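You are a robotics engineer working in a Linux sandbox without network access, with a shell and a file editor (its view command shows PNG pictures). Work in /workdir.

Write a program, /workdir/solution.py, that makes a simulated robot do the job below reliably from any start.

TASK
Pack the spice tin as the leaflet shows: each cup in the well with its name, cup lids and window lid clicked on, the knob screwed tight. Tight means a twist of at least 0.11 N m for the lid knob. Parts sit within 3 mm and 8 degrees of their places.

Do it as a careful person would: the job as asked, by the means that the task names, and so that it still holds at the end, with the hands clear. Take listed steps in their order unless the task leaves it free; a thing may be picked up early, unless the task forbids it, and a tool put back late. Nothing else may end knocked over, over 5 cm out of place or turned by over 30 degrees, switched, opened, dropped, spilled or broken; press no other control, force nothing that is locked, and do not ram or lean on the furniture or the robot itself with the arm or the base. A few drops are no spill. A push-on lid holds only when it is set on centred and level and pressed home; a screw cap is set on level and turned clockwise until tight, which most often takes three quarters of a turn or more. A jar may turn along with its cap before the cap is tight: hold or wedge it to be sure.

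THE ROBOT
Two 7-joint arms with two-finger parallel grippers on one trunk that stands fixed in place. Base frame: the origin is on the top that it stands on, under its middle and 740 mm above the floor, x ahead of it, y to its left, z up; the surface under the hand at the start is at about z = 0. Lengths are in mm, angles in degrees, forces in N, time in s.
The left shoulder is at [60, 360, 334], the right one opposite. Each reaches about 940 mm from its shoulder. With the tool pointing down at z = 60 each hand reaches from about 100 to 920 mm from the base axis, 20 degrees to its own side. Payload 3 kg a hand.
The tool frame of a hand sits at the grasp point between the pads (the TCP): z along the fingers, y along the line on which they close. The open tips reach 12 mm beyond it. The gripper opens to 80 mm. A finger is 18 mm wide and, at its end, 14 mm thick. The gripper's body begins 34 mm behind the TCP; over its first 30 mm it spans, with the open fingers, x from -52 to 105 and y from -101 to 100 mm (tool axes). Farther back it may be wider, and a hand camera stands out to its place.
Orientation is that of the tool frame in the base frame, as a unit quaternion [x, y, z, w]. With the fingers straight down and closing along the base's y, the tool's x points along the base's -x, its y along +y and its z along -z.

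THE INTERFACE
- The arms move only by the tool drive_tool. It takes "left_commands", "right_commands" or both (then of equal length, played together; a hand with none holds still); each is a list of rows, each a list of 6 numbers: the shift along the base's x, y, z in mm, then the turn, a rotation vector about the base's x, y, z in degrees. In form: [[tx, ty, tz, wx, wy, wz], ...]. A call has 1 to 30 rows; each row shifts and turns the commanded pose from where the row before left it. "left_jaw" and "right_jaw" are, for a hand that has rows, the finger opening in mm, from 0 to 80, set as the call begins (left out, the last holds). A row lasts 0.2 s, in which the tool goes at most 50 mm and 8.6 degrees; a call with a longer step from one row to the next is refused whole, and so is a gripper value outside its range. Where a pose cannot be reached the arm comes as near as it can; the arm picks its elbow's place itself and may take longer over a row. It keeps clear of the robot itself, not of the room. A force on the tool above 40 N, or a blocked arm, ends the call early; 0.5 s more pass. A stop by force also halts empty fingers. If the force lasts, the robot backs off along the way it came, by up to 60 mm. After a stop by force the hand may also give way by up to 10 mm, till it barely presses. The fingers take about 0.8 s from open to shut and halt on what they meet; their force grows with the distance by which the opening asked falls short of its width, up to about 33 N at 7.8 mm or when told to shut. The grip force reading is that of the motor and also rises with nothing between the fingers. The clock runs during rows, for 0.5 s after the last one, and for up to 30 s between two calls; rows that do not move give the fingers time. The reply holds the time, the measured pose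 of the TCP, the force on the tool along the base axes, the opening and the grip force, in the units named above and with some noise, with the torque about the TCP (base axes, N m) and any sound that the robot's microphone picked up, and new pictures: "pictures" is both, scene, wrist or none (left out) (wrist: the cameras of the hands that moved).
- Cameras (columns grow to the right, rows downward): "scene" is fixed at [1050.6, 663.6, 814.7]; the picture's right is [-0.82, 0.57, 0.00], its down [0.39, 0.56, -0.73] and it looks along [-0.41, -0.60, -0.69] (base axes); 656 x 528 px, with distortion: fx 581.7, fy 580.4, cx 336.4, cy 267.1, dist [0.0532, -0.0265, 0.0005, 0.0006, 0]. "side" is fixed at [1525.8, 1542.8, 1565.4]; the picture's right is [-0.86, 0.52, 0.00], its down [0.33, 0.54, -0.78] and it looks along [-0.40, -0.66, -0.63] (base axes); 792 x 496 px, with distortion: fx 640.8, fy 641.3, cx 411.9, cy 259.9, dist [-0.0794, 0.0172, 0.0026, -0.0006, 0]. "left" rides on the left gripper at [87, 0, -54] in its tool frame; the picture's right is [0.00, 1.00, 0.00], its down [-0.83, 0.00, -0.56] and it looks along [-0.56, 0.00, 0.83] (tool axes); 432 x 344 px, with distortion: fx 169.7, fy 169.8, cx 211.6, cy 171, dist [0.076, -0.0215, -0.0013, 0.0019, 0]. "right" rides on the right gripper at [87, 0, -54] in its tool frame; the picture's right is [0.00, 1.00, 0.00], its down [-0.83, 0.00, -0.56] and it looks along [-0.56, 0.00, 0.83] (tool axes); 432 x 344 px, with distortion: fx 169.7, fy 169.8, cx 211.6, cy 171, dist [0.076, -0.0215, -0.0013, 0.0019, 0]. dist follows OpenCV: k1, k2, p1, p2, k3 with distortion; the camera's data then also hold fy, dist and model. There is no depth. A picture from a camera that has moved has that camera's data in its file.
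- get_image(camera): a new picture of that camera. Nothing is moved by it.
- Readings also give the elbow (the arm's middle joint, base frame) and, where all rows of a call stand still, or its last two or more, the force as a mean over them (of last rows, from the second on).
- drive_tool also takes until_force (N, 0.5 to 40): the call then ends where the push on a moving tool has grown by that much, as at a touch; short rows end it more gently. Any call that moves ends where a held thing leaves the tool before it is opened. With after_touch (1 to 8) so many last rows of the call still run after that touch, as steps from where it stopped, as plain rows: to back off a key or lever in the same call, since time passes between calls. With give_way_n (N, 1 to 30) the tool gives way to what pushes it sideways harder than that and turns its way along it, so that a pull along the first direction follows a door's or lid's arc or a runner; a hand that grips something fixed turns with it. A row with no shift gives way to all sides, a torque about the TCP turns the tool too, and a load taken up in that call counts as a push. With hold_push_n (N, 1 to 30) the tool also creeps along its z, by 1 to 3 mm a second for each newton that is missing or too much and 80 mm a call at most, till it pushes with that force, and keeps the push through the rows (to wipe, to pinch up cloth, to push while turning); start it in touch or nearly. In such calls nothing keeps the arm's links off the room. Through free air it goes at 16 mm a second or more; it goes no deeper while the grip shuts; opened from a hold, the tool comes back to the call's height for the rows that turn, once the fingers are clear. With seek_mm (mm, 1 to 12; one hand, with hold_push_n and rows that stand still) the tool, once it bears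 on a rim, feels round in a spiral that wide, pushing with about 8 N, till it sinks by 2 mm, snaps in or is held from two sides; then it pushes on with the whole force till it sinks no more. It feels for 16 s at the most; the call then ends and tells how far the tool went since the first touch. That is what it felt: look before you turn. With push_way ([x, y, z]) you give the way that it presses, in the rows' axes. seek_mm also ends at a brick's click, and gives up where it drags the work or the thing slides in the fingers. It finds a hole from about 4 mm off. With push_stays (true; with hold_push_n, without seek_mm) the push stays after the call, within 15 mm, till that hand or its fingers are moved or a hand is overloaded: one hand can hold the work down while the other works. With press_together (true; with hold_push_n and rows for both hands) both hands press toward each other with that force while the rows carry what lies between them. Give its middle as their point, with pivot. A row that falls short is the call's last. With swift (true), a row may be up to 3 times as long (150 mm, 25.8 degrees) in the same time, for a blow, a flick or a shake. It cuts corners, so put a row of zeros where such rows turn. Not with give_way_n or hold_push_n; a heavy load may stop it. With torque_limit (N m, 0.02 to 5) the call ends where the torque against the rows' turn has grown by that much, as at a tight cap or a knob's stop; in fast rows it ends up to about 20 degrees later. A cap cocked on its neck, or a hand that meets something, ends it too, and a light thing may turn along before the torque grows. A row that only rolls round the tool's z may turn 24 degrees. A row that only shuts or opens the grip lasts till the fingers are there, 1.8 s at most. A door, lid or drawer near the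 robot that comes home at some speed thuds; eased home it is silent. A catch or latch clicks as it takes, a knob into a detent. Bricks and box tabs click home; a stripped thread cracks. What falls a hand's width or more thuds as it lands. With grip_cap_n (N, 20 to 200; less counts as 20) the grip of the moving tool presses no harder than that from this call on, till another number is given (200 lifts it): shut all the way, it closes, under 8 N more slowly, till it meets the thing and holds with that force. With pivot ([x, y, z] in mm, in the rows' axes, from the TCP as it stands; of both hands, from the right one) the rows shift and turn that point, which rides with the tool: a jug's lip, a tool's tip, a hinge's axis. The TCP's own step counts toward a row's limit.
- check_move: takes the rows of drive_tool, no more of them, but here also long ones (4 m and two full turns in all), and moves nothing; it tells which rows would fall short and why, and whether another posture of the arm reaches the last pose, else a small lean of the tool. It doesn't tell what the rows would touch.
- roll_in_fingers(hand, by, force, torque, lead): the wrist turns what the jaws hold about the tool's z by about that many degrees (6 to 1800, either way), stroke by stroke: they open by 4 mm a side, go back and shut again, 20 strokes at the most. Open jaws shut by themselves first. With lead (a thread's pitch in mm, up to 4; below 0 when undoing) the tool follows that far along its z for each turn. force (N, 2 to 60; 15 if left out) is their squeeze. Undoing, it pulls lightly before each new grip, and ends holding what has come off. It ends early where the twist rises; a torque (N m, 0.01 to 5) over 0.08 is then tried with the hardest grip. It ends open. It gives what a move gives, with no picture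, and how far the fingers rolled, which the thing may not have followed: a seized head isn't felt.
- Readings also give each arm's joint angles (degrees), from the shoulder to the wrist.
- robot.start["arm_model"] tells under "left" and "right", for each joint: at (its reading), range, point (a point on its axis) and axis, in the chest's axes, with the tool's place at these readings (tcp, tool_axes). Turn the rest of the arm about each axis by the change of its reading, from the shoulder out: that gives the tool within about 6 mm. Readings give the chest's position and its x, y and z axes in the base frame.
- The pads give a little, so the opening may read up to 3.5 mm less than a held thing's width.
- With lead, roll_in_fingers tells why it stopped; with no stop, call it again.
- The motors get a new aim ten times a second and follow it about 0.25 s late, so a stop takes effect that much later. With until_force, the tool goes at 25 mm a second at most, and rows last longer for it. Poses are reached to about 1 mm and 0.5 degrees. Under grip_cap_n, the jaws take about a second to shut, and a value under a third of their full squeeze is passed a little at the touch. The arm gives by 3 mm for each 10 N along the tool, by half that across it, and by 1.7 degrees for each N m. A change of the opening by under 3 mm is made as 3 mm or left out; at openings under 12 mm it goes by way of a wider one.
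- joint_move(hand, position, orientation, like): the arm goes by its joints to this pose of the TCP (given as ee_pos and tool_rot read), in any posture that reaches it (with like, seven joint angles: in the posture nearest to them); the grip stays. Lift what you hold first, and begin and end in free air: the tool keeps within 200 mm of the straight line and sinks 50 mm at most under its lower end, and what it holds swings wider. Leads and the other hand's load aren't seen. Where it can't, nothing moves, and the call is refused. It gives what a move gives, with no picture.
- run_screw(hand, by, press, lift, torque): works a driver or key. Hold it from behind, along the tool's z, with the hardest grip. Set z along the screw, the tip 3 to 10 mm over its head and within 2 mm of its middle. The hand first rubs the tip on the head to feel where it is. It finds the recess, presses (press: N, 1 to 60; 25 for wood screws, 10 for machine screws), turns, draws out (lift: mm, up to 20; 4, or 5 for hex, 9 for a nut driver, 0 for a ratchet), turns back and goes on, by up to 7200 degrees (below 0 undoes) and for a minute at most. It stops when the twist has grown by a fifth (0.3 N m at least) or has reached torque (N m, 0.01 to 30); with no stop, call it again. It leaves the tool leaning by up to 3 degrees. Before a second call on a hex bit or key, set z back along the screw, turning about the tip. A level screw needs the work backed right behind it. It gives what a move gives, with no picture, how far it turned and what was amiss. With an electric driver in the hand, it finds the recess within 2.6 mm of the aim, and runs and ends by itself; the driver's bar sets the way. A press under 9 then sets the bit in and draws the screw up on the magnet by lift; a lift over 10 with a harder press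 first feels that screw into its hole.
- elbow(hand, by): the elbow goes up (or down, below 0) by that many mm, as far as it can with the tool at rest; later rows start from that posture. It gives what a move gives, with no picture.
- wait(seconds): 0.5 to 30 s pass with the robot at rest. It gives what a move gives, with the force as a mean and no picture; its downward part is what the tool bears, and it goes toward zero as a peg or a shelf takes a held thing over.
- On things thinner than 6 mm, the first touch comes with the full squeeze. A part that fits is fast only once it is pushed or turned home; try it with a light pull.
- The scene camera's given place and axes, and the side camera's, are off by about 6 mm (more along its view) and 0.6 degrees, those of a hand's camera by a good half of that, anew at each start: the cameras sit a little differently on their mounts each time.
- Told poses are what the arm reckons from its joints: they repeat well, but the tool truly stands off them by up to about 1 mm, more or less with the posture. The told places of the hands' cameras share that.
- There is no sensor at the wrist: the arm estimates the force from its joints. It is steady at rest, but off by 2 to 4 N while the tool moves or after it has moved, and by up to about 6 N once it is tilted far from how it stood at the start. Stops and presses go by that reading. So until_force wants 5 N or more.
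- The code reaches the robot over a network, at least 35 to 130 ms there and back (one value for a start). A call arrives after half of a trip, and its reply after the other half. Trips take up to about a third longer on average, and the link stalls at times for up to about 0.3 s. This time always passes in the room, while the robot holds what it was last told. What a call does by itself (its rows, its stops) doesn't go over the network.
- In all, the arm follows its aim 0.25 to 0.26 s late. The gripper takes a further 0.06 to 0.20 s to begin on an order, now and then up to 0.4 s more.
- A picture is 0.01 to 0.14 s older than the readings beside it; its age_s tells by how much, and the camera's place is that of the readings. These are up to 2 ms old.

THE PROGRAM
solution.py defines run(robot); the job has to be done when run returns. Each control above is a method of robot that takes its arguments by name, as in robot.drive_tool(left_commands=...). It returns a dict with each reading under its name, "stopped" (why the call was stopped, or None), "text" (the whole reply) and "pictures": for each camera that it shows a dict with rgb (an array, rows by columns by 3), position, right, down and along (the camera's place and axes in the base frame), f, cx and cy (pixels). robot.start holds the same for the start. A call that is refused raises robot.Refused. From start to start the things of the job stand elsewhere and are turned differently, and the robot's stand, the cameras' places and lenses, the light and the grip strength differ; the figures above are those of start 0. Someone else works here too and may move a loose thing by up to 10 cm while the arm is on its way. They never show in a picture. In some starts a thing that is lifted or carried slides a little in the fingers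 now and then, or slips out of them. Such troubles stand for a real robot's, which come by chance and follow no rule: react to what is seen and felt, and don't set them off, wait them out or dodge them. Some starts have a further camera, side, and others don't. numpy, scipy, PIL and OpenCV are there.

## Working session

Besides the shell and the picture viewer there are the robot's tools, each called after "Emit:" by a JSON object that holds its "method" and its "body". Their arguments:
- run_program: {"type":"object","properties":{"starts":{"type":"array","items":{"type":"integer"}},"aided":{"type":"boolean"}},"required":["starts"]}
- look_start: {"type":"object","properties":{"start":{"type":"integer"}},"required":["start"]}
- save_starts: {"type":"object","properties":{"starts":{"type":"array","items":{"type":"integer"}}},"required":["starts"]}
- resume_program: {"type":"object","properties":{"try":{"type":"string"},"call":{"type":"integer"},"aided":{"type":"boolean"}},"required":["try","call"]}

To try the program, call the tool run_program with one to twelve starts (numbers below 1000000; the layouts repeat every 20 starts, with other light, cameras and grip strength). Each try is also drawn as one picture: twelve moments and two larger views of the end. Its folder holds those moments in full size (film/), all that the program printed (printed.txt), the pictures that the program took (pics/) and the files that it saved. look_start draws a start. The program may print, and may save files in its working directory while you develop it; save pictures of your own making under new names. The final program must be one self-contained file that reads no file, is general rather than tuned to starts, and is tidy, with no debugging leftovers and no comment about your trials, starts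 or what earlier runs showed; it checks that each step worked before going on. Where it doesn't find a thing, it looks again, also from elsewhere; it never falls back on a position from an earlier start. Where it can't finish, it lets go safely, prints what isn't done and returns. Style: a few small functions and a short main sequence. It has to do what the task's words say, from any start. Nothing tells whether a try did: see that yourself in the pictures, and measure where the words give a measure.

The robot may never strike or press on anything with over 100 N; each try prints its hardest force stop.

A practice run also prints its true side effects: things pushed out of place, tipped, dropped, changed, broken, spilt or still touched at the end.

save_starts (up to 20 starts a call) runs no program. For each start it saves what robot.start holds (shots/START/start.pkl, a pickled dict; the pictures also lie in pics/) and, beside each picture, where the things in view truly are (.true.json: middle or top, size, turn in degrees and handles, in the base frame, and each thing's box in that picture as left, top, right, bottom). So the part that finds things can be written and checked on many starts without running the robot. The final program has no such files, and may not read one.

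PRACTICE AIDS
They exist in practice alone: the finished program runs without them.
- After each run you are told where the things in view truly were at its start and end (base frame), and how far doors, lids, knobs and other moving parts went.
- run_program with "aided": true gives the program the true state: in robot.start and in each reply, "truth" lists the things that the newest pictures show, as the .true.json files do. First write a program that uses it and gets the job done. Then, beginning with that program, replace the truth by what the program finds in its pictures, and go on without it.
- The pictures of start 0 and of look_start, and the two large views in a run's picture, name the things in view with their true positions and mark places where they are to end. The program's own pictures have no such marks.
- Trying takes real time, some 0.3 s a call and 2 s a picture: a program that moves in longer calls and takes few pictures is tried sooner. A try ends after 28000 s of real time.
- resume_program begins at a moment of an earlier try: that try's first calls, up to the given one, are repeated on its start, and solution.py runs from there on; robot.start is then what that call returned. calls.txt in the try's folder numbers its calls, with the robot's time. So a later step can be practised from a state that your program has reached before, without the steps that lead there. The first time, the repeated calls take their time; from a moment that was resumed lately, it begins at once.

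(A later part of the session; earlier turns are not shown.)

```bash
cd /workdir && cat src/a_vision.py src/b_tin.py
```

```text
"""Packs the spice tin: cups, cup lids, inner lid, scoops, window lid, knob.

Lengths are in mm, angles in degrees, forces in N. A pose is a 4 x 4 matrix in the base frame; a part's
origin is the middle of its underside.
"""
from dataclasses import dataclass
from functools import cached_property
from itertools import chain, product

import cv2
import numpy as np
from scipy.optimize import least_squares
from scipy.spatial.transform import Rotation


class Trouble(Exception):
    """A step did not work."""


class OutOfReach(Trouble):
    """An arm did not get to a pose."""


class Astray(Trouble):
    """A part has left the fingers and is not known to sit where it should."""

    def __init__(self, arm, thing):
        super().__init__(f"the {thing.kind.name} has gone astray")
        self.arm, self.thing = arm, thing


# ---------------------------------------------------------------- geometry

def pose(position, yaw=0.0):
    matrix = np.eye(4)
    matrix[:3, :3] = Rotation.from_euler("z", yaw, degrees=True).as_matrix()
    matrix[:len(position), 3] = position
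    return matrix


def rolled(position, tilt):
    return nudged(pose(position), [0, 0, 0, tilt, 0, 0])


def nudged(matrix, change):
    """The pose shifted by change[:3] and turned about its origin by change[3:], in base axes."""
    result = matrix.copy()
    result[:3, 3] += change[:3]
    if len(change) > 3:
        result[:3, :3] = Rotation.from_rotvec(change[3:6], degrees=True).as_matrix() @ matrix[:3, :3]
    return result


def raised(matrix, z):
    return nudged(matrix, [0, 0, z - matrix[2, 3]])


def carry(matrix, points):
    return points @ matrix[:3, :3].T + matrix[:3, 3]


def heading(vector):
    return np.degrees(np.arctan2(vector[1], vector[0]))


def yaw_of(matrix):
    return heading(matrix[:, 0])


def tilt_of(matrix):
    return np.degrees(np.arccos(min(1.0, abs(matrix[2, 2]))))


def along(yaw):
    return np.array([np.cos(np.radians(yaw)), np.sin(np.radians(yaw))])


def wrap(angle, period=360):
    return (angle + period / 2) % period - period / 2


def apart(a, b):
    """The level distance between two poses."""
    return np.linalg.norm(a[:2, 3] - b[:2, 3])


# ---------------------------------------------------------------- outlines
# An outline has one row a point: x, y, z, the level normal that leads off the material, from which side
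# it is seen (a top edge from behind, a foot from in front, a mark from any), and how it looks (any edge,
# a thin bright line, or the border of wood).

TOP, MARK, FOOT = -1, 0, 1
EDGE, BRIGHT, WOOD = 0, 1, 2


def circle(radius, z, sort=TOP, look=EDGE, middle=(0, 0)):
    """A round edge; a negative radius is the edge of a hole."""
    count = int(np.clip(3 * abs(radius), 36, 200))
    out = along(np.arange(count) * 360 / count).T
    return np.c_[out * abs(radius) + middle, np.full(count, z), out * np.sign(radius),
                 np.tile([sort, look], (count, 1))]


def line(start, end, z, sort=TOP, look=EDGE, spacing=1.5):
    """A straight edge with the material on its left."""
    way = np.subtract(end, start, dtype=float)
    count = max(3, int(np.linalg.norm(way) / spacing))
    points = start + way * ((np.arange(count) + 0.5) / count)[:, None]
    normal = np.array([way[1], -way[0]]) / np.linalg.norm(way)
    return np.c_[points, np.tile([z, *normal, sort, look], (count, 1))]


def mirrored(outline, axis):
    twin = outline.copy()
    twin[:, [axis, axis + 3]] *= -1
    return np.vstack([outline, twin])


def moved(outline, where):
    return np.c_[carry(where, outline[:, :3]), outline[:, 3:5] @ where[:2, :2].T, outline[:, 5:]]


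def drum(where, radius, height):
    """Points round an upright cylinder at a pose."""
    return carry(where, np.vstack([circle(radius, 0), circle(radius, height)])[:, :3])


# ---------------------------------------------------------------- pictures

class View:
    """A picture of a hand's camera, with the camera's place corrected by the error of its mount."""

    def __init__(self, picture, tool, opening, mount):
        self.picture, self.tool = picture, tool
        self.lens = np.array([picture["f"], picture["fy"]])
        self.middle = np.array([picture["cx"], picture["cy"]])
        self.remount(mount)
        self.rgb = picture["rgb"].astype(np.float32)
        smooth = cv2.GaussianBlur(self.rgb, (0, 0), 0.7)
        self.slopes = [cv2.Sobel(smooth, -1, 1 - axis, axis, scale=1 / 8) for axis in (0, 1)]
        self.grey, self.yellow = smooth.mean(2), -tint(cv2.GaussianBlur(self.rgb, (0, 0), 1.2))[..., 1]
        self.grain = 1.5 * np.percentile(np.linalg.norm(self.slopes[0], axis=2), 40) + 0.3
        self.free = np.zeros(self.rgb.shape[:2], np.uint8)
        self.free[3:-40, 3:-3] = 1
        for side in (-1, 1):
            for depth, thick, half in (((13.5, -10), 15.5, 10.5), ((-8, -30), 32, 13)):
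                corners = [(x, side * (opening / 2 + y), z) for x in (-half, half) for y in (-1, thick) for z in depth]
                self.hide(carry(tool, np.array(corners)))

    def remount(self, mount):
        told = Rotation.from_matrix(np.array([self.picture[axis] for axis in ("right", "down", "along")]).T)
        self.eye = self.picture["position"] + told.apply(mount[:3])
        self.axes = (told * Rotation.from_rotvec(mount[3:], degrees=True)).as_matrix()
        return self

    def hide(self, points):
        """Leaves out the part of the picture that the body around these points covers."""
        points = points[(points - self.eye) @ self.axes[:, 2] > 15]
        if len(points):
            cv2.fillConvexPoly(self.free, cv2.convexHull(self.project(points).round().astype(np.int32)), 0)

    def project(self, points):
        seen = (points - self.eye) @ self.axes
        x, y = (seen[..., axis] / np.maximum(seen[..., 2], 1.0) for axis in (0, 1))
        k1, k2, p1, p2, k3 = self.picture["dist"]
        r2 = np.minimum(x * x + y * y, 3.2)
        gain = 1 + r2 * (k1 + r2 * (k2 + r2 * k3))
        bent = [x * gain + 2 * p1 * x * y + p2 * (r2 + 2 * x * x), y * gain + p1 * (r2 + 2 * y * y) + 2 * p2 * x * y]
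        return np.clip(np.stack(bent, -1) * self.lens + self.middle, -9000, 9000)

    def shows(self, points):
        return sample(self.free, self.project(points)) > 0

    def colours(self, points):
        return sample(self.rgb, self.project(points))

    def crossing(self, points, z):
        """Where the lines of sight to the points pass the height z."""
        share = (z - points[..., 2:]) / (self.eye[2] - points[..., 2:])
        return (points + share * (self.eye - points))[..., :2]

    def ground(self, z, step):
        """A level grid at height z over the part of the table that the picture shows well."""
        height = self.eye[2] - z
        middle = self.eye[:2] + 0.7 * height * self.axes[:2, 2]
        ticks = np.arange(-1.3 * height - 20, 1.3 * height + 20, step)
        x, y = np.meshgrid(middle[0] + ticks, middle[1] + ticks)
        return np.dstack([x, y, np.full_like(x, z)])

    @cached_property
    def table_distance(self):
        """For each pixel, how far it lies outside the bluish table top and the things amid it."""
        colour = tint(cv2.GaussianBlur(self.rgb, (0, 0), 2))
        blueness = colour[..., 1] - 0.5 * colour[..., 0]
        table = (blueness > np.percentile(blueness[self.free > 0], 75) - 0.14) & (self.free > 0)
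        table = cv2.morphologyEx(table.astype(np.uint8), cv2.MORPH_OPEN, np.ones((5, 5)))
        borders = cv2.findContours(table, cv2.RETR_EXTERNAL, cv2.CHAIN_APPROX_SIMPLE)[0]
        table = cv2.drawContours(0 * table, [border for border in borders if cv2.contourArea(border) > 2000], -1, 1, -1)
        table = cv2.morphologyEx(table, cv2.MORPH_CLOSE, np.ones((15, 15)))
        return cv2.distanceTransform(1 - table, cv2.DIST_L2, 3)

    def off_table(self, points):
        """Zero where the table is seen behind a point, so that nothing tall stands there; else up to 60."""
        return np.where(self.shows(points), np.minimum(sample(self.table_distance, self.project(points)), 60), 60)

    @cached_property
    def edge_ways(self):
        """For each pixel, the way that the edges near it run, as the cosine and sine of twice their angle."""
        du, dv = self.slopes
        weight = self.free / ((du * du + dv * dv).sum(2) + (3 * self.grain) ** 2)
        return cv2.GaussianBlur(np.dstack([(dv * dv - du * du).sum(2), -2 * (du * dv).sum(2)]) * weight[..., None], (0, 0), 1.2)

    def edginess(self, outline, places, axes):
        """For many poses at once, a rough measure of how well an outline runs along the picture's edges."""
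        def turned(vectors):
            return (axes @ vectors.T).transpose(0, 2, 1).astype(np.float32)

        points, normals = turned(outline[:, :3]) + places[:, None], turned(outline[:, 3:6] * [1, 1, 0])
        pixels = self.project(points)
        run = self.project(points + turned(np.cross([0, 0, 1], outline[:, 3:6]))) - pixels
        angle = 2 * np.arctan2(run[..., 1], run[..., 0])
        seen = ((self.eye - points) * normals).sum(-1) * outline[:, 5] >= 0
        way = np.vstack([sample(self.edge_ways, part) for part in np.array_split(pixels, 4)])
        return ((way[..., 0] * np.cos(angle) + way[..., 1] * np.sin(angle)) * seen).sum(1) / seen.sum(1)

    def slant(self, point):
        return np.linalg.norm(point[:2] - self.eye[:2]) / (self.eye[2] - point[2])


def sample(image, pixels):
    grid = np.atleast_2d(pixels).astype(np.float32)
    grid = grid.reshape(-1, grid.shape[-2], 2)
    return cv2.remap(image, grid, None, cv2.INTER_LINEAR).reshape(pixels.shape[:-1] + image.shape[2:])


def find_rings(view, radii, z, least=0.4, step=1.5):
    """The places, each with its score, where the picture shows concentric level circles of these radii."""
    grid = view.ground(z, step)
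    shown = cv2.erode(view.shows(grid).astype(np.float32), np.ones((3, 3)))
    pixels = view.project(grid)
    pixels_x, pixels_y = np.gradient(pixels, axis=1), np.gradient(pixels, axis=0)
    du, dv = (sample(slope, pixels) for slope in view.slopes)
    gx, gy = (du * way[..., :1] + dv * way[..., 1:] for way in (pixels_x, pixels_y))
    sharp = (du * du + dv * dv).sum(2)
    weight = shown * sharp / (sharp + (2 * view.grain) ** 2) / ((gx * gx + gy * gy).sum(2) + 1e-6)
    ticks = np.arange(-int(max(radii) / step) - 3, int(max(radii) / step) + 4) * step
    x, y = np.meshgrid(ticks, ticks)
    band = sum(np.exp(-((np.hypot(x, y) - radius) / step) ** 2) / radius for radius in radii)
    band, angle = band / band.sum(), 2 * np.arctan2(y, x)

    def swept(field, kernel):
        return cv2.filter2D(field.astype(np.float32), -1, kernel.astype(np.float32), borderType=cv2.BORDER_CONSTANT)

    score = swept((gx * gx - gy * gy).sum(2) * weight, band * np.cos(angle))
    score += swept(2 * (gx * gy).sum(2) * weight, band * np.sin(angle))
    score /= np.maximum(swept(shown, band), 0.8 if max(radii) < 50 else 0.45)
    peaks = (score > least) & (score == cv2.dilate(score, np.ones((17, 17))))
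    return sorted(zip(score[peaks], map(tuple, grid[peaks][:, :2])), reverse=True)


def find_edges(view, points, normals, looks, reach):
    """For each outline point: the edge or line nearest to it in the picture, its direction, and if there is one."""
    pixels = view.project(points)
    run, out = (view.project(points + way) - pixels for way in (np.cross([0, 0, 0.2], normals), normals))
    across = np.c_[run[:, 1], -run[:, 0]] / (np.linalg.norm(run, axis=1)[:, None] + 1e-9)
    across *= np.where((out * across).sum(1) < 0, -1, 1)[:, None]
    spread = np.maximum(reach * (out * across).sum(1), 0.8)
    ticks = np.linspace(-2.5, 2.5, 41)
    probes = pixels[:, None] + across[:, None] * (spread[:, None] * ticks)[..., None]

    def profile(image, shift=0.0):
        return sample(image, probes + shift * across[:, None])

    (du, dv), nu, nv = map(profile, view.slopes), across[:, None, :1], across[:, None, 1:]
    step = np.sqrt(np.maximum(((du * nu + dv * nv) ** 2 - (du * nv - dv * nu) ** 2).sum(2), 0))
    inner, middle, outer = (profile(view.grey, shift) for shift in (-2.5, 0, 2.5))
    ridge = (middle - (inner + outer) / 2) * (middle > np.maximum(inner, outer))
    strength = cv2.GaussianBlur(np.where(looks[:, None] == BRIGHT, ridge, step), (7, 1), 1.2)
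    inner, outer = (profile(view.yellow, shift) for shift in (-3, 3))
    likely = (strength > 1.7 * view.grain) & ((looks[:, None] != WOOD) | (inner > np.maximum(outer + 0.08, 0.2)))
    likely &= (strength >= np.roll(strength, 1, 1)) & (strength > np.roll(strength, -1, 1))
    merit = (likely * np.sqrt(strength) * np.exp(-ticks ** 2 / 2))[:, 1:-1]
    rows, best = np.arange(len(points)), merit.argmax(1) + 1
    before, peak, after = (strength[rows, best + offset] for offset in (-1, 0, 1))
    fine = np.clip((before - after) / (2 * (before - 2 * peak + after) - 1e-9), -0.5, 0.5)
    return pixels + across * (spread * (ticks[best] + fine / 8))[:, None], across, merit.max(1) > 0


def in_sight(view, outline, where):
    """The points of an outline at a pose that this view shows as clean edges."""
    points, normals = carry(where, outline[:, :3]), outline[:, 3:5] @ where[:3, :2].T
    toward = view.eye - points
    facing = (toward * normals).sum(1) / np.abs(toward @ where[:3, 2])
    keep = view.shows(points) & (facing * outline[:, 5] > -0.04)
    return outline[keep], points[keep], normals[keep]


def adjust(scene, spreads, reaches):
    """Finds the changes for which the outlines of scene(changes) lie on the edges of their pictures.

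    scene gives a list of (view, outline, pose); spreads say how large each change may well be.
    Returns the changes and the share of the outlines' points that met an edge.
    """
    spreads, change, quality = np.array(spreads, float), np.zeros(len(spreads)), 0.0
    for reach in reaches:
        marks, count = [], 0
        for view, outline, where in scene(change):
            least = len(outline) / 4
            outline, points, normals = in_sight(view, outline, where)
            count += max(len(points), least)
            pixels, across, found = find_edges(view, points, normals, outline[:, 6], reach) if len(points) else [points] * 3
            marks.append([values[found] for values in (outline[:, :3], pixels, across)] if len(points) else None)
        if sum(len(mark[0]) for mark in marks if mark) < 12:
            return change, 0.0

        def misses(scaled):
            return np.concatenate([((view.project(carry(where, mark[0])) - mark[1]) * mark[2]).sum(1)
                                   for (view, _, where), mark in zip(scene(scaled * spreads), marks) if mark])

        def robust(scaled):
            miss, soft = misses(scaled), max(0.35, 0.5 * reach)
            return np.r_[np.sign(miss) * soft * np.sqrt(np.log1p((miss / soft) ** 2)), 0.7 * scaled]

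        scaled = least_squares(robust, change / spreads, method="lm", xtol=1e-4, ftol=1e-4).x
        change, quality = scaled * spreads, (np.abs(misses(scaled)) < 0.8).sum() / count
    return change, quality


def fit(views, outline, guess, spreads=(5, 5, 0, 0, 0, 0), reaches=(2, 1.2, 0.8, 0.8)):
    """The pose near guess at which the outline lies on the pictures' edges, and how well it does.

    spreads say how far it may well be shifted along its own axes and turned about them.
    """
    loose = np.nonzero(spreads)[0]

    def changed(change):
        full = np.zeros(6)
        full[loose] = change
        return guess @ nudged(np.eye(4), full)

    change, quality = adjust(lambda change: [(view, outline, changed(change)) for view in views],
                             np.take(spreads, loose), reaches)
    return changed(change), quality


def around(guess, shift):
    return [guess] + [guess @ pose(shift * along(way)) for way in (0, 90, 180, 270)]


def best_fit(views, outlines, guesses, *how):
    """The best fit of any of the outlines from any of the guesses; a later one must be clearly better."""
    return first_of_the_best([fit(views, outline, guess, *how) for guess in guesses for outline in outlines])


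def first_of_the_best(fits):
    most = max(quality for _, quality in fits)
    return next(result for result in fits if result[1] > most - 0.04)


def tint(rgb):
    """Red and blue against green, and a fifth of the brightness, as logarithms."""
    logs = np.log(rgb + 4.0) - np.log(132)
    return np.stack([logs[..., 0] - logs[..., 1], logs[..., 2] - logs[..., 1], logs.mean(-1) / 5], -1)


# ---------------------------------------------------------------- the tin

SPICES = {"turmeric": (0.29, -1.10, -0.08), "chilli": (0.87, -0.18, -0.18), "mint": (-0.21, -0.52, -0.14),
          "cumin": (0.30, -0.36, -0.14), "salt": (0.02, -0.03, 0.04), "mustard": (0.07, -0.05, -0.24),
          "rock salt": (0.33, -0.05, -0.08)}
WELLS = dict(zip(SPICES, [np.zeros(2)] + [66 * along(60 * place) for place in range(6)]))
TIN_RADIUS, TIN_RIM, TIN_LEDGE, TIN_FLOOR, WELL_TOP = 107.0, 82.0, 58.0, 4.0, 12.0
TIN_OUTLINE = circle(105.2, TIN_RIM, MARK, BRIGHT)


def well_pose(tin, name, z=TIN_FLOOR):
    return tin @ pose([*WELLS[name], z])


def seen_inside(view, tin, outline):
    """The part of an outline in the tin that its wall does not hide."""
    passing = view.crossing(carry(tin, outline[:, :3]), TIN_RIM)
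    return outline[np.linalg.norm(passing - tin[:2, 3], axis=1) < TIN_RADIUS - 4]


def label_outline(view, tin, filled=()):
    """The edges of the labels, but for what the wells' rings and the cups hide."""
    labels = np.vstack([circle(24.8, TIN_FLOOR, MARK, EDGE, middle) for middle in WELLS.values()])
    points = carry(tin, labels[:, :3])

    def off_wells(z, names):
        return np.array([np.linalg.norm(view.crossing(points, z) - well_pose(tin, name)[:2, 3], axis=1)
                         for name in names]).reshape(-1, len(points)).min(0, initial=99)

    clear = (off_wells(WELL_TOP + 1, SPICES) < 26.5) & (off_wells(20, filled) > 28) & (off_wells(40, filled) > 28)
    return seen_inside(view, tin, labels[clear])


def find_open_tin(view, filled=(), step=2.0):
    """The pose at which the colours of the labels, or of the cups on them, are seen best, or None."""
    grid, margin = view.ground(TIN_FLOOR, step), 34
    ticks = np.arange(-13, 14) * step
    disc = (np.hypot(*np.meshgrid(ticks, ticks)) < 24).astype(np.float32)
    likeness = {}
    for name, colour in SPICES.items():
        points = grid + [0, 0, 30 * (name in filled)]
        miss = np.linalg.norm(tint(view.colours(points)) - colour, axis=-1)
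        alike = (np.exp(-(miss / 0.25) ** 2) * view.shows(points)).astype(np.float32)
        likeness[name] = np.pad(cv2.filter2D(alike, -1, disc / disc.sum()), margin)
    size, best = len(grid), (1.8, None)
    for yaw in range(0, 360, 3):
        match = 0
        for name in SPICES:
            column, row = np.round(well_pose(pose([0, 0], yaw), name)[:2, 3] / step).astype(int) + margin
            match = match + likeness[name][row:row + size, column:column + size]
        if match.max() > best[0]:
            best = match.max(), pose(grid.reshape(-1, 3)[match.argmax(), :2], yaw)
    return best[1]


def sight_labels(view):
    """The pose of the empty tin as a camera with an unknown error sees it, or None."""
    tin = find_open_tin(view)
    if tin is None:
        return None
    ray = (view.eye - tin[:3, 3]) / view.eye[2]
    guesses = [nudged(tin, ray * rise) for rise in (0, -4.5, 4.5, -9, 9)]
    tin, quality = best_fit([view], [label_outline(view, tin)], guesses, (5, 5, 4, 0, 0, 4), (2, 1.5, 1, 1))
    return tin if quality > 0.7 else None


def calibrate(views):
    """The error of a camera's mount and the tin's pose, from views of the empty tin from several sides."""
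    middles = np.array([[*middle, TIN_FLOOR] for middle in WELLS.values()])
    sightings = [(view, tin, view.project(carry(tin, middles)))
                 for view in views if (tin := sight_labels(view)) is not None]
    if len(sightings) < 3:
        raise Trouble("the tin's labels were not seen from enough sides")
    first = pose(sightings[0][1][:2, 3], yaw_of(sightings[0][1]))
    spreads = np.array([4, 4, 4, 0.4, 0.4, 0.4, 20, 20, 5])

    def tin_at(values):
        return nudged(first, [values[6], values[7], 0, 0, 0, values[8]])

    def misses(values):
        return np.concatenate([(view.remount(values[:6]).project(carry(tin_at(values), middles)) - pixels).ravel()
                               for view, _, pixels in sightings] + [values / spreads])

    rough = least_squares(misses, np.zeros(9), loss="soft_l1").x
    labels = [label_outline(view.remount(rough[:6]), tin_at(rough)) for view, _, _ in sightings]
    change, quality = adjust(lambda change: [(view.remount((rough + change)[:6]), outline, tin_at(rough + change))
                                             for (view, _, _), outline in zip(sightings, labels)],
                             spreads, (1.5, 1, 0.8, 0.8))
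    if quality < 0.6:
        raise Trouble("the views of the tin do not agree")
    trace('calibrated', (rough + change)[:6], quality, len(sightings))  #DBG
    return (rough + change)[:6], tin_at(rough + change)
```

```bash
cd /workdir && cat src/c_parts.py src/d_arm.py
```

```text
# ---------------------------------------------------------------- the loose parts

@dataclass(eq=False)
class Kind:
    name: str
    outlines: list  # the ways it may look; the last one is how it looks between the fingers
    rings: tuple    # the radii of the circles that it is found by, and their height
    body: list      # the upright cylinders that it fills: x, y, radius, height
    grip: tuple     # where the TCP takes it, in its own axes
    width: float    # what the hand reads when it holds it
    opening: float  # the opening with which the hand comes
    hover: float    # the height of the TCP from which it and its place are looked at
    round: bool = True

    @property
    def tops(self):
        """The ways it may look in the tin, where a well hides the foot of a cup."""
        return CUP_RIMS if self is CUP else self.outlines

    @property
    def radius(self):
        return max(np.hypot(x, y) + radius for x, y, radius, _ in self.body)

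    @property
    def height(self):
        return max(height for *_, height in self.body)


CRADLE_OFFSET, INNER_PLATE, CUP_LID_SEAT, WINDOW_SEAT = 48.0, 4.0, 30.3, 72.0
KNOB_START, KNOB_THREAD, KNOB_PITCH, KNOB_TWIST = 30.7, 1400.0, 1.0, 0.2
HOLLOW = 0.28  # how much darker than its handle the open bowl of a scoop looks at the least
BODY_OVER_RIM, WINDOW_TOP, STUD_FOOT = 49.5, 86.7, WINDOW_SEAT + KNOB_START

CUP_RIMS = [np.vstack([circle(25, 35.7, TOP, BRIGHT), circle(25, 33, FOOT, BRIGHT)]),
            np.vstack([circle(-24.2, 35.6, MARK), circle(25.7, 35), circle(25.9, 30.3, FOOT)])]
CRADLE = mirrored(mirrored(np.vstack([
    line((42.8, 0), (42.8, 13), 8.9), line((42, 13.45), (16, 13.45), 8.9),
    line((16, 10.6), (39, 10.6), 8.9), line((39.9, 10), (39.9, 0), 8.9)]), 0), 1)
CRADLES = mirrored(moved(CRADLE, pose([0, CRADLE_OFFSET])), 1)
CRADLE_ENDS = [(x, side * CRADLE_OFFSET, 14, 9) for x in (-30, 30) for side in (-1, 1)]
SCOOP_OUTLINE = mirrored(np.vstack([
    line((36.9, 0), (36.9, 4), 12.3, TOP, WOOD, 0.4), line((37.6, 0), (37.6, 4), 1.2, FOOT, WOOD, 0.4),
    line((34, 5.7), (-3, 5.7), 10.6, TOP, WOOD), line((34, 5.9), (-3, 5.9), 2, FOOT, WOOD),
    line((-10, 8.8), (-33, 8.8), 9.5, TOP, WOOD), line((-12, 8.9), (-30, 8.9), 2.4, FOOT, WOOD),
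    line((-37.9, 3.5), (-37.9, 0), 2.7, MARK, WOOD, 0.4),
    line((-33, 6.9), (-16, 6.9), 12.8), line((-11.3, 4), (-11.3, 0), 13, FOOT, EDGE, 0.8)]), 1)

CUP = Kind("cup", [np.vstack([rim, circle(26.2, 4, FOOT)]) for rim in CUP_RIMS],
           ((25.8, 23.8), 34), [(0, 0, 26, 36)], (0, 0, 40.5), 51, 68, 135)
CUP_LID = Kind("cup lid", [np.vstack([circle(26.2, 9, MARK), circle(-20.3, 9, MARK), circle(6.4, 19.3)])],
               ((26.2, 20.3), 9), [(0, 0, 26, 9), (0, 0, 7, 20)], (0, 0, 23), 12.5, 30, 135)
INNER_LID = Kind("inner lid", [np.vstack([circle(102.8, 4.2), circle(-95.9, 4.2, MARK), CRADLES])],
                 ((102.8, 95.9), 4), [(0, 0, 103, 5), (0, 0, 9, 19), *CRADLE_ENDS], (0, 0, 18.5), 16.8, 36, 145, round=False)
SCOOP = Kind("scoop", [SCOOP_OUTLINE], None,
             [(x, 0, 10, 13) for x in (-29, -15, 0, 15, 29)], (4.5, 0, 14.5), 10.9, 30, 125, round=False)
WINDOW_LID = Kind("window lid", [np.vstack([circle(107.7, 14.7), circle(-84.7, 14.7, MARK)])],
                  ((107.7, 84.7), 14.7), [(0, 0, 108, 15), (0, 0, 10, 40)], (0, 0, 29), 19.1, 40, 155)
KNOB = Kind("knob", [np.vstack([circle(14.6, 21.7), circle(14.6, 13.7, FOOT)])],
            ((14.6,), 20), [(0, 0, 15, 24)], (0, 0, 22), 28.4, 48, 155)
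KINDS = CUP, CUP_LID, INNER_LID, SCOOP, WINDOW_LID, KNOB
LOOSE_FITS = CUP, INNER_LID, SCOOP


@dataclass(eq=False)
class Thing:
    kind: Kind
    name: str
    pose: np.ndarray
    score: float = 1.0


def cradles_yaw(view, lid):
    """The inner lid's pose, turned to where its red cradles are seen."""
    walls = np.c_[CRADLES[:, :2] - 1.5 * CRADLES[:, 3:5], CRADLES[:, 2]]
    points = np.array([carry(lid @ pose([0, 0], yaw), walls) for yaw in range(180)])
    redness = np.clip(tint(view.colours(points))[..., 0], 0, 0.6) * view.shows(points)
    return lid @ pose([0, 0], redness.mean(1).argmax())


def find_scoops(view, z=0):
    """The poses of slim wooden things of a scoop's length; x leads from the bowl to the handle."""
    grid = view.ground(z + 8, 1.0)
    colour = tint(view.colours(grid))
    wood = (colour[..., 0] - colour[..., 1] > 0.38) & (colour[..., 1] < -0.15) & view.shows(grid)
    count, blobs, stats, _ = cv2.connectedComponentsWithStats(wood.astype(np.uint8))
    for blob in range(1, count):
        if 600 < stats[blob, cv2.CC_STAT_AREA] < 2400:
            points = grid[blobs == blob][:, :2]
            way = np.linalg.svd(points - points.mean(0), full_matrices=False)[2]
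            length, width = ((points - points.mean(0)) @ way.T).T
            if 66 < np.ptp(length) < 92 and np.ptp(width) < 34:
                middle = (length.min() + length.max()) / 2
                ends = [width[(np.abs(length - middle - side * 20) < 10)].std() for side in (-1, 1)]
                yield pose([*(points.mean(0) + middle * way[0]), z], heading(way[0] * np.sign(ends[0] - ends[1])))


def candidates(view, kind):
    """Rough poses on the table, each with a score, at which a thing of this kind may stand."""
    if kind is SCOOP:
        return [(0.9, guess) for guess in find_scoops(view)]
    found = [(score, pose(middle)) for score, middle in find_rings(view, *kind.rings, least=0.5)[:12]]
    return [(score, cradles_yaw(view, guess)) for score, guess in found] if kind is INNER_LID else found


def colour_of(view, where, radius, z):
    return np.median(tint(view.colours(drum(where @ pose([0, 0, z]), radius, 0))), 0)


def spice_of(view, cup):
    colour = colour_of(view, cup, 9, 33)
    return min(SPICES, key=lambda name: np.linalg.norm(colour - SPICES[name]))


def is_dark(view, knob):
    return colour_of(view, knob, 8, 22)[2] < colour_of(view, knob, 32, 0)[2] - 0.07


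def distinct(things):
    """Of things that overlap, the one seen best."""
    kept = []
    for thing in sorted(things, key=lambda thing: -thing.score - 0.2 * (thing.kind is not KNOB)):
        reaches = [10 if item.kind is SCOOP else 0.8 * item.kind.radius for item in [thing] + kept]
        if all(apart(thing.pose, other.pose) > reaches[0] + reach for other, reach in zip(kept, reaches[1:])):
            kept.append(thing)
    return kept


def locate(view, kind, guess, outlines=None):
    """The level pose near guess at which the picture shows a part, and how well it does."""
    guesses = [guess @ pose([shift, 0]) for shift in ((0, -4, 4) if kind is SCOOP else (0,))]
    return best_fit([view], outlines or kind.outlines, guesses, (4, 4, 0, 0, 0, 4 * (not kind.round)))


def locate_freely(views, kind, guesses):
    """The pose near the guesses, at any height and tilt, at which several pictures show a part."""
    return best_fit(views, kind.tops, guesses, (4, 4, 4, 6, 6, 4 * (not kind.round)))


def search(views, kind, near, others, count=60000):
    """Looks for a part that has fallen near a pose and may lie aslant; the parts at the other poses are not it."""
    random = np.random.default_rng(0)
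    outline = kind.tops[-1][::len(kind.tops[-1]) // 40]

    def vacant(places):
        taken = np.reshape([other[:3, 3] for other in others], (-1, 3))
        return np.linalg.norm(places[..., None, :] - taken, axis=-1).min(-1, initial=99) > 14

    def best_of(places, turns, keep):
        upright = turns.as_matrix()[:, 2, 2]
        lowest = places[:, 2] - (kind is not SCOOP) * 0.8 * kind.radius * np.sqrt(np.maximum(1 - upright ** 2, 0))
        possible = vacant(places) & (lowest > -3) & (upright > 0.7)
        places, turns = places[possible], turns[possible]
        order = np.argsort(-sum(view.edginess(outline, places, turns.as_matrix()) for view in views))[:keep]
        return places[order], turns[order]

    def drawn():
        places = np.c_[random.normal(near[:2, 3], 35, (count, 2)), random.uniform(-2, 95, count)]
        tipping = np.c_[random.normal(0, 1, (count, 2)) * random.choice([2, 8, 18], (count, 1)), np.zeros(count)]
        spin = Rotation.from_euler("z", random.uniform(0, 360, count), degrees=True)
        return places, Rotation.from_rotvec(tipping, degrees=True) * spin

    found = [near]
    for _ in range(8):
        places, turns = best_of(*drawn(), 150)
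        for spread in (4, 3, 2, 1.5, 1, 0.7):
            picks = np.arange(40 * len(places)) % len(places)
            shakes = random.normal(0, spread, (len(picks), 6)) * (np.arange(len(picks)) >= len(places))[:, None]
            twists = Rotation.from_rotvec(shakes[:, 3:] / kind.radius)
            places, turns = best_of(places[picks] + shakes[:, :3], twists * turns[picks], 100)
        found.append(nudged(pose(places[0]), [0, 0, 0, *turns[0].as_rotvec(degrees=True)]))
    fits = [locate_freely(views, kind, [guess]) for guess in found]
    return first_of_the_best([(where, quality * vacant(where[:3, 3])) for where, quality in fits])


def find_things(view, known=()):
    """The loose parts that stand on the table in a picture; the known ones are tried at their places, too."""
    things = []
    for kind in KINDS:
        for score, guess in candidates(view, kind) + [(0.7, thing.pose) for thing in known if thing.kind is kind]:
            slant = view.slant(guess[:3, 3])
            on_table = (view.off_table(drum(guess, kind.radius + 8, 0)) == 0).mean() > 0.25
            if slant > 1.15 or not on_table or kind is KNOB and not is_dark(view, guess):
                continue
            where, quality = locate(view, kind, guess)
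            if quality > 0.5 and score + quality > 1.25:
                name = spice_of(view, where) if kind is CUP else kind.name
                things.append(Thing(kind, name, where, (score + quality) / 2 - 0.1 * slant))
    return distinct(things)


# ---------------------------------------------------------------- parts that have tipped over

def turned_piece(*edges):
    return np.vstack([circle(radius, z)[::2] for radius, z in edges])[:, :3]


def block(*sides):
    return np.array(list(product(*sides)), float)


# The convex pieces of the small parts, each with how far it shows the part's own colour.
PIECES = {
    CUP: [(turned_piece((24, 0)), 0), (turned_piece((25, 0), (26.2, 4)), 0.3), (turned_piece((26.2, 4), (26.2, 30.3)), 1),
          (turned_piece((26, 30.3), (25.7, 36)), 0.3), (turned_piece((23, 36)), 1)],
    SCOOP: [(block((-37, -10), (-8.8, 8.8), (0, 12.8)), 1), (block((-10, 37.5), (-5.8, 5.8), (0, 12.3)), 1)],
    KNOB: [(turned_piece((8.5, 0), (8.5, 11)), 1), (turned_piece((8.5, 11), (14.6, 13.7), (14.6, 21.7)), 1)]}
RESTING_TILTS = {CUP: (0, 65, 90, 180), SCOOP: (0, 90, 180, 270), KNOB: (0, 66, 90, 180)}
COLOURS = {**SPICES, "scoop": (0.35, -0.42, 0.03), "knob": (0, 0, -0.25)}


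def lowest_point(kind, where):
    return min(carry(where, points)[:, 2].min() for points, _ in PIECES[kind])


def hollowness(views, scoop):
    """How much darker than the handle a scoop's bowl looks in the pictures that face its open side."""
    def brightness(view, xs):
        return np.percentile(5 * tint(view.colours(carry(scoop, block(xs, (-3, 0, 3), (12.3,)))))[:, 2], 30)

    ways = [view.eye - scoop[:3, 3] for view in views]
    facing = [view for view, way in zip(views, ways) if way @ scoop[:3, 2] > 0.25 * np.linalg.norm(way)]
    return np.mean([brightness(view, (0, 8, 16, 24)) - brightness(view, (-28, -24, -20, -16)) for view in facing] or [HOLLOW])


def likeness(colours, usual, thing):
    """How far each colour leads from the usual one to that of a part, and not elsewhere, from 0 to 1."""
    way = COLOURS[thing.name] - usual
    share = ((colours - usual) * way).sum(-1) / np.maximum((way * way).sum(-1), 0.03)
    stray = np.linalg.norm(colours - usual - np.clip(share, 0, 2)[..., None] * way, axis=-1)
    return (np.clip(share / 0.7, 0, 1) * np.exp(-(stray / 0.45) ** 2)).astype(np.float32)


def patches(view, thing, z):
    """The middles of the patches at a height that have about the colour and the size of a part."""
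    grid, size = view.ground(z, 1.0), 2 * thing.kind.radius + thing.kind.height
    colours = view.colours(grid)
    usual = cv2.medianBlur(colours.astype(np.uint8), 2 * int(0.8 * size) + 1)
    alike = ((likeness(tint(colours), tint(usual), thing) > 0.55) & view.shows(grid)).astype(np.uint8)
    count, blobs, stats, _ = cv2.connectedComponentsWithStats(cv2.morphologyEx(alike, cv2.MORPH_OPEN, np.ones((7, 7))))
    return [grid[blobs == blob][:, :2].mean(0) for blob in range(1, count)
            if stats[blob, cv2.CC_STAT_AREA] > 350 and stats[blob, 2:4].max() < size]


def tipped_pose(views, thing, spot, floors, window):
    """The pose, within a window round a spot and on one of the floors, in which a part fits the pictures best."""
    kind, half = thing.kind, int(1.25 * thing.kind.radius) + 12
    ticks = np.arange(-half - window, half + window)

    def sharp(image):
        return cv2.GaussianBlur(image, (0, 0), 0.8) - cv2.GaussianBlur(image, (0, 0), 2.8)

    def seen(view, grid):
        colours, shown, table = tint(view.colours(grid)), view.shows(grid), view.off_table(grid) == 0
        return sharp(likeness(colours, np.median(colours[table if table.sum() > shown.sum() / 2 else shown], 0), thing))

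    def shape(view, where, level):
        image, toward = np.zeros((2 * half, 2 * half), np.uint8), (view.eye - where[:3, 3]) @ where[:3, :3]
        for points, shade in sorted(PIECES[kind], key=lambda piece: piece[0].mean(0) @ toward):
            corners = 8 * (view.crossing(carry(where, points), level) - spot + half)
            cv2.fillConvexPoly(image, cv2.convexHull(corners.astype(np.int32)), 255 * shade, cv2.LINE_AA, 3)
        return sharp(image.astype(np.float32))

    fits = []
    for floor in floors:
        level = floor + kind.height / 2
        grid = np.dstack([*np.meshgrid(spot[0] + ticks, spot[1] + ticks), np.full((len(ticks),) * 2, level)])
        images = [seen(view, grid) for view in views]
        for tilt, yaw in product(RESTING_TILTS[kind], range(0, 360, 6)):
            if kind.round and tilt % 180 == 0 and (yaw or len(floors) > 1):
                continue
            where = pose(spot, yaw) @ rolled([0, 0, 0], tilt) @ pose([0, 0, -kind.height / 2])
            where[2, 3] += floor - lowest_point(kind, where)
            match = np.mean([cv2.matchTemplate(image, shape(view, where, level), cv2.TM_CCORR_NORMED)
                             for view, image in zip(views, images)], axis=0)
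            _, quality, _, corner = cv2.minMaxLoc(match)
            fits.append((nudged(where, [*(np.array(corner) - window), 0]), quality))
    if kind is SCOOP:
        fits = [(where, quality * (1 + min(hollowness(views, where), 0.8) / 2)) for where, quality in fits]
    _LAST_FITS[:] = fits  #DBG
    where, quality = max(fits, key=lambda result: result[1])
    middle = carry(where, np.array([0, 0, kind.height / 2]))[:2]
    return (where, quality) if window <= 20 else tipped_pose(views, thing, middle, floors, 20)
_LAST_FITS = []  #DBG


# ---------------------------------------------------------------- the arms

TRAVEL, LOW_CARRY, REACH, WRIST_OFFSET, WRIST_RANGE = 135.0, 45.0, (272.0, 700.0), 88.0, (-105.0, 195.0)
FREE_LEAN = 32.0  # a hand that leans further has to lean away from its shoulder, or the forearm comes too low
CAMERA, STILL = np.array([87.0, 0.0, -54.0]), [0.0] * 6


def hand_pose(position, yaw, lean=0.0):
    """The fingers point down and the camera is on the side away from yaw; a lean lifts the camera."""
    matrix = pose(position, yaw)
    matrix[:3, :3] = matrix[:3, :3] @ Rotation.from_euler("y", 180 + lean, degrees=True).as_matrix()
    return matrix


def hand_yaw(tool):
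    return heading(tool[:, 1]) - 90


def straightened(tool):
    return hand_pose(tool[:3, 3], hand_yaw(tool)) if tilt_of(tool) > FREE_LEAN else tool


def wrist_point(tool):
    return tool[:2, 3] - 210 * tool[:2, 2]


def hand_points(opening):
    """Points on the fingers, the gripper's body, the camera and the wrist, in the tool's axes."""
    fingers = [(x, side * (opening / 2 + y), z) for x in (-9, 9) for side in (-1, 1)
               for y, z in ((0, 12.5), (14, 12.5), (14, 2), (20, -8), (26, -20))]
    body = [(side * x, y, z) for y in np.linspace(-102, 102, 13) for side in (-1, 1)
            for x, z in ((21, -34), (31, -52), (31, -78), (31, -104))]
    fittings = [(x, y, z) for y in (-22, 0, 22)
                for x, z in ((-52, -45), (-52, -70), (40, -62), (60, -62), (77, -53), (95, -49), (112, -62))]
    wrist = [(*(52 * along(yaw)), z) for yaw in range(0, 360, 45) for z in (-110, -150, -190)]
    return np.array(fingers + body + fittings + wrist)


def lowest_level(lean):
    """The least height of the TCP at which a leaning hand is clear of the table."""
    return 2.5 - carry(hand_pose([0, 0, 0], 0, lean), hand_points(60))[:, 2].min()


class Arm:
    def __init__(self, robot, name):
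        self.robot, self.name, self.side = robot, name, 1 if name == "left" else -1
        self.shoulder = np.array([60.0, 360.0 * self.side])
        self.border = 130.0  # how far it may reach across the middle while the other arm is parked
        self.mount, self.sounds = np.zeros(6), ""
        self.held, self.grip = None, None
        self.read(robot.start)

    def read(self, reply):
        self.tool = pose(reply[self.name + "_ee_pos"])
        self.tool[:3, :3] = Rotation.from_quat(reply[self.name + "_tool_rot"]).as_matrix()
        self.opening, self.push = reply[self.name + "_opening"], reply[self.name + "_contact_force"][2]
        self.swing = np.prod(np.sin(np.radians(reply[self.name + "_joint angles"][1:3])))
        self.stopped = reply.get("stopped") or ""
        self.sounds += str(reply.get("heard") or "")

    def look(self):
        picture = self.robot.get_image(camera=self.name)["pictures"][self.name]
        return View(picture, self.tool, self.opening, self.mount)

    def bearing(self, tool):
        return heading(tool[:2, 3] - self.shoulder)

    def wrist(self, tool):
        """The hand's turn against the line from the shoulder, counted as the last joint runs."""
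        return wrap(self.side * (self.bearing(tool) - hand_yaw(tool)) - 45) + 45

    def upright(self, position, wrist):
        return hand_pose(position, self.bearing(pose(position)) - self.side * wrist)

    def reaches(self, tool):
        distance, wrist = np.linalg.norm(wrist_point(tool) - self.shoulder), self.wrist(tool)
        return (REACH[0] + 25 * (wrist > 130) < distance < REACH[1] - WRIST_OFFSET * tool[2, 2]
                and WRIST_RANGE[0] < wrist < WRIST_RANGE[1] and self.side * tool[1, 3] > -self.border
                and (tilt_of(tool) < FREE_LEAN or abs(wrap(heading(-tool[:2, 2]) - self.bearing(tool))) < 35))

    def strain(self, tool):
        """A cost that grows with the reach, the wrist's turn, and the turn from where the hand is."""
        return (np.linalg.norm(tool[:2, 3] - self.shoulder) / 10 + abs(self.wrist(tool) - 20) / 15
                + abs(wrap(hand_yaw(tool) - hand_yaw(self.tool))) / 36)

    def rows(self, start, goal, step):
        """Rows from one pose to another that turn the way round which the wrist allows."""
        turn = self.bearing(goal) - self.bearing(start) - self.side * (self.wrist(goal) - self.wrist(start))
        first, last = (Rotation.from_matrix(end[:3, :3]) for end in (start, goal))
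        tipping = (Rotation.from_euler("z", -turn, degrees=True) * last * first.inv()).as_rotvec(degrees=True)
        shift = goal[:3, 3] - start[:3, 3]
        count = int(max(np.linalg.norm(shift) / step, np.hypot(turn, np.linalg.norm(tipping)) / 8)) + 1
        shares = np.linspace(0, 1, count + 1)
        turns = (Rotation.from_euler("z", turn * shares, degrees=True)
                 * Rotation.from_rotvec(np.outer(shares, tipping), degrees=True))
        return np.c_[np.tile(shift / count, (count, 1)), (turns[1:] * turns[:-1].inv()).as_rotvec(degrees=True)].tolist()

    def drive(self, rows, jaw=None, **options):
        """Plays the rows till they end or are stopped; notices when the hand has lost its load."""
        if jaw is not None:
            options[self.name + "_jaw"] = float(jaw)
        for start in range(0, len(rows), 30):
            self.read(self.robot.drive_tool(**{self.name + "_commands": rows[start:start + 30]}, **options))
            if self.held and ("left the tool" in self.stopped or self.opening < self.held.kind.width / 2):
                thing, self.held = self.held, None
                thing.pose = self.tool @ self.grip
                trace('SLIP', thing.name, self.tool[:3, 3], self.sounds[-12:])  #DBG
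                raise Astray(self, thing)
            if self.stopped:
                break

    def go(self, *goals, step=None, within=3.0, rest=0, jaw=None):
        """Moves through free air by these poses, and makes up for what is missing at the last."""
        step = step or (22 if self.held else 40)
        for _ in range(4):
            path = [self.tool, *goals]
            self.drive(sum((self.rows(*leg, step) for leg in zip(path, path[1:])), []) + [STILL] * rest, jaw)
            if self.stopped:
                raise OutOfReach(f"the {self.name} arm was stopped on its way")
            goals, miss = goals[-1:], np.linalg.norm(self.tool[:3, 3] - goals[-1][:3, 3])
            if miss < within:
                return
        if miss > 3:
            raise OutOfReach(f"the {self.name} arm does not get to its place")

    def rise(self, z):
        if self.tool[2, 3] < z - 3:
            self.go(raised(self.tool, z), step=12 if self.held else 20, within=15)

    def lift_elbow(self):
        """Brings the elbow back over the arm once it has swung toward the leaflet or the wall."""
        if abs(self.swing) > 0.3:
            before, tool = self.swing, self.tool  #DBG
            self.read(self.robot.elbow(hand=self.name, by=150))
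            trace('   elbow', round(before, 2), round(self.swing, 2), (self.tool - tool)[:3, 3], self.stopped)  #DBG

    def low_level(self):
        """The tool's height at which the held thing just passes over what lies on the table."""
        return LOW_CARRY + self.tool[2, 3] - (self.tool @ self.grip)[2, 3]

    def berth(self, goal):
        """How far from the tin's wall the tool has to stay to carry the held thing low to a goal."""
        return max(self.held.kind.radius, 105 if max(tilt_of(self.tool), tilt_of(goal)) > 10 else 42) + 15

    def feel_to(self, z, step):
        """Moves the tool to a height, or till it meets resistance; returns how far above that height it is."""
        self.drive(self.rows(self.tool, raised(self.tool, z), step), until_force=7.0)
        return self.tool[2, 3] - z

    def shut_on(self, thing, width):
        """Shuts the fingers on a thing; tells whether they hold it, and opens them again if not."""
        opening = self.opening
        self.drive([STILL], jaw=0)
        trace('  width', self.opening)  #DBG
        if self.stopped or abs(self.opening - width) > 3:
            self.drive([STILL] * 3, jaw=min(opening, 80))
            return False
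        self.held = thing
        return True

    def pull_free(self):
        """Lifts the held thing a little; if it holds fast, lets it go where it was."""
        start, kind = self.tool[2, 3], self.held.kind
        if self.feel_to(start + 20, step=3) < -4:
            self.feel_to(start, step=3)
            self.let_go(kind.opening)
            raise Trouble(f"the {kind.name} is stuck where it does not belong")

    def roll(self, by, torque):
        """Turns the knob in the fingers along its thread; returns how far they rolled."""
        reply = self.robot.roll_in_fingers(hand=self.name, by=by, force=20, torque=torque, lead=np.sign(by) * KNOB_PITCH)
        self.read(reply)
        return reply["fingers rolled"]

    def ease(self):
        if self.push > 3:
            self.drive([[0, 0, (self.push - 1) / 2.8, 0, 0, 0]])

    def let_go(self, opening):
        self.ease()
        self.held = None
        self.drive([STILL] * 3, jaw=opening)
```

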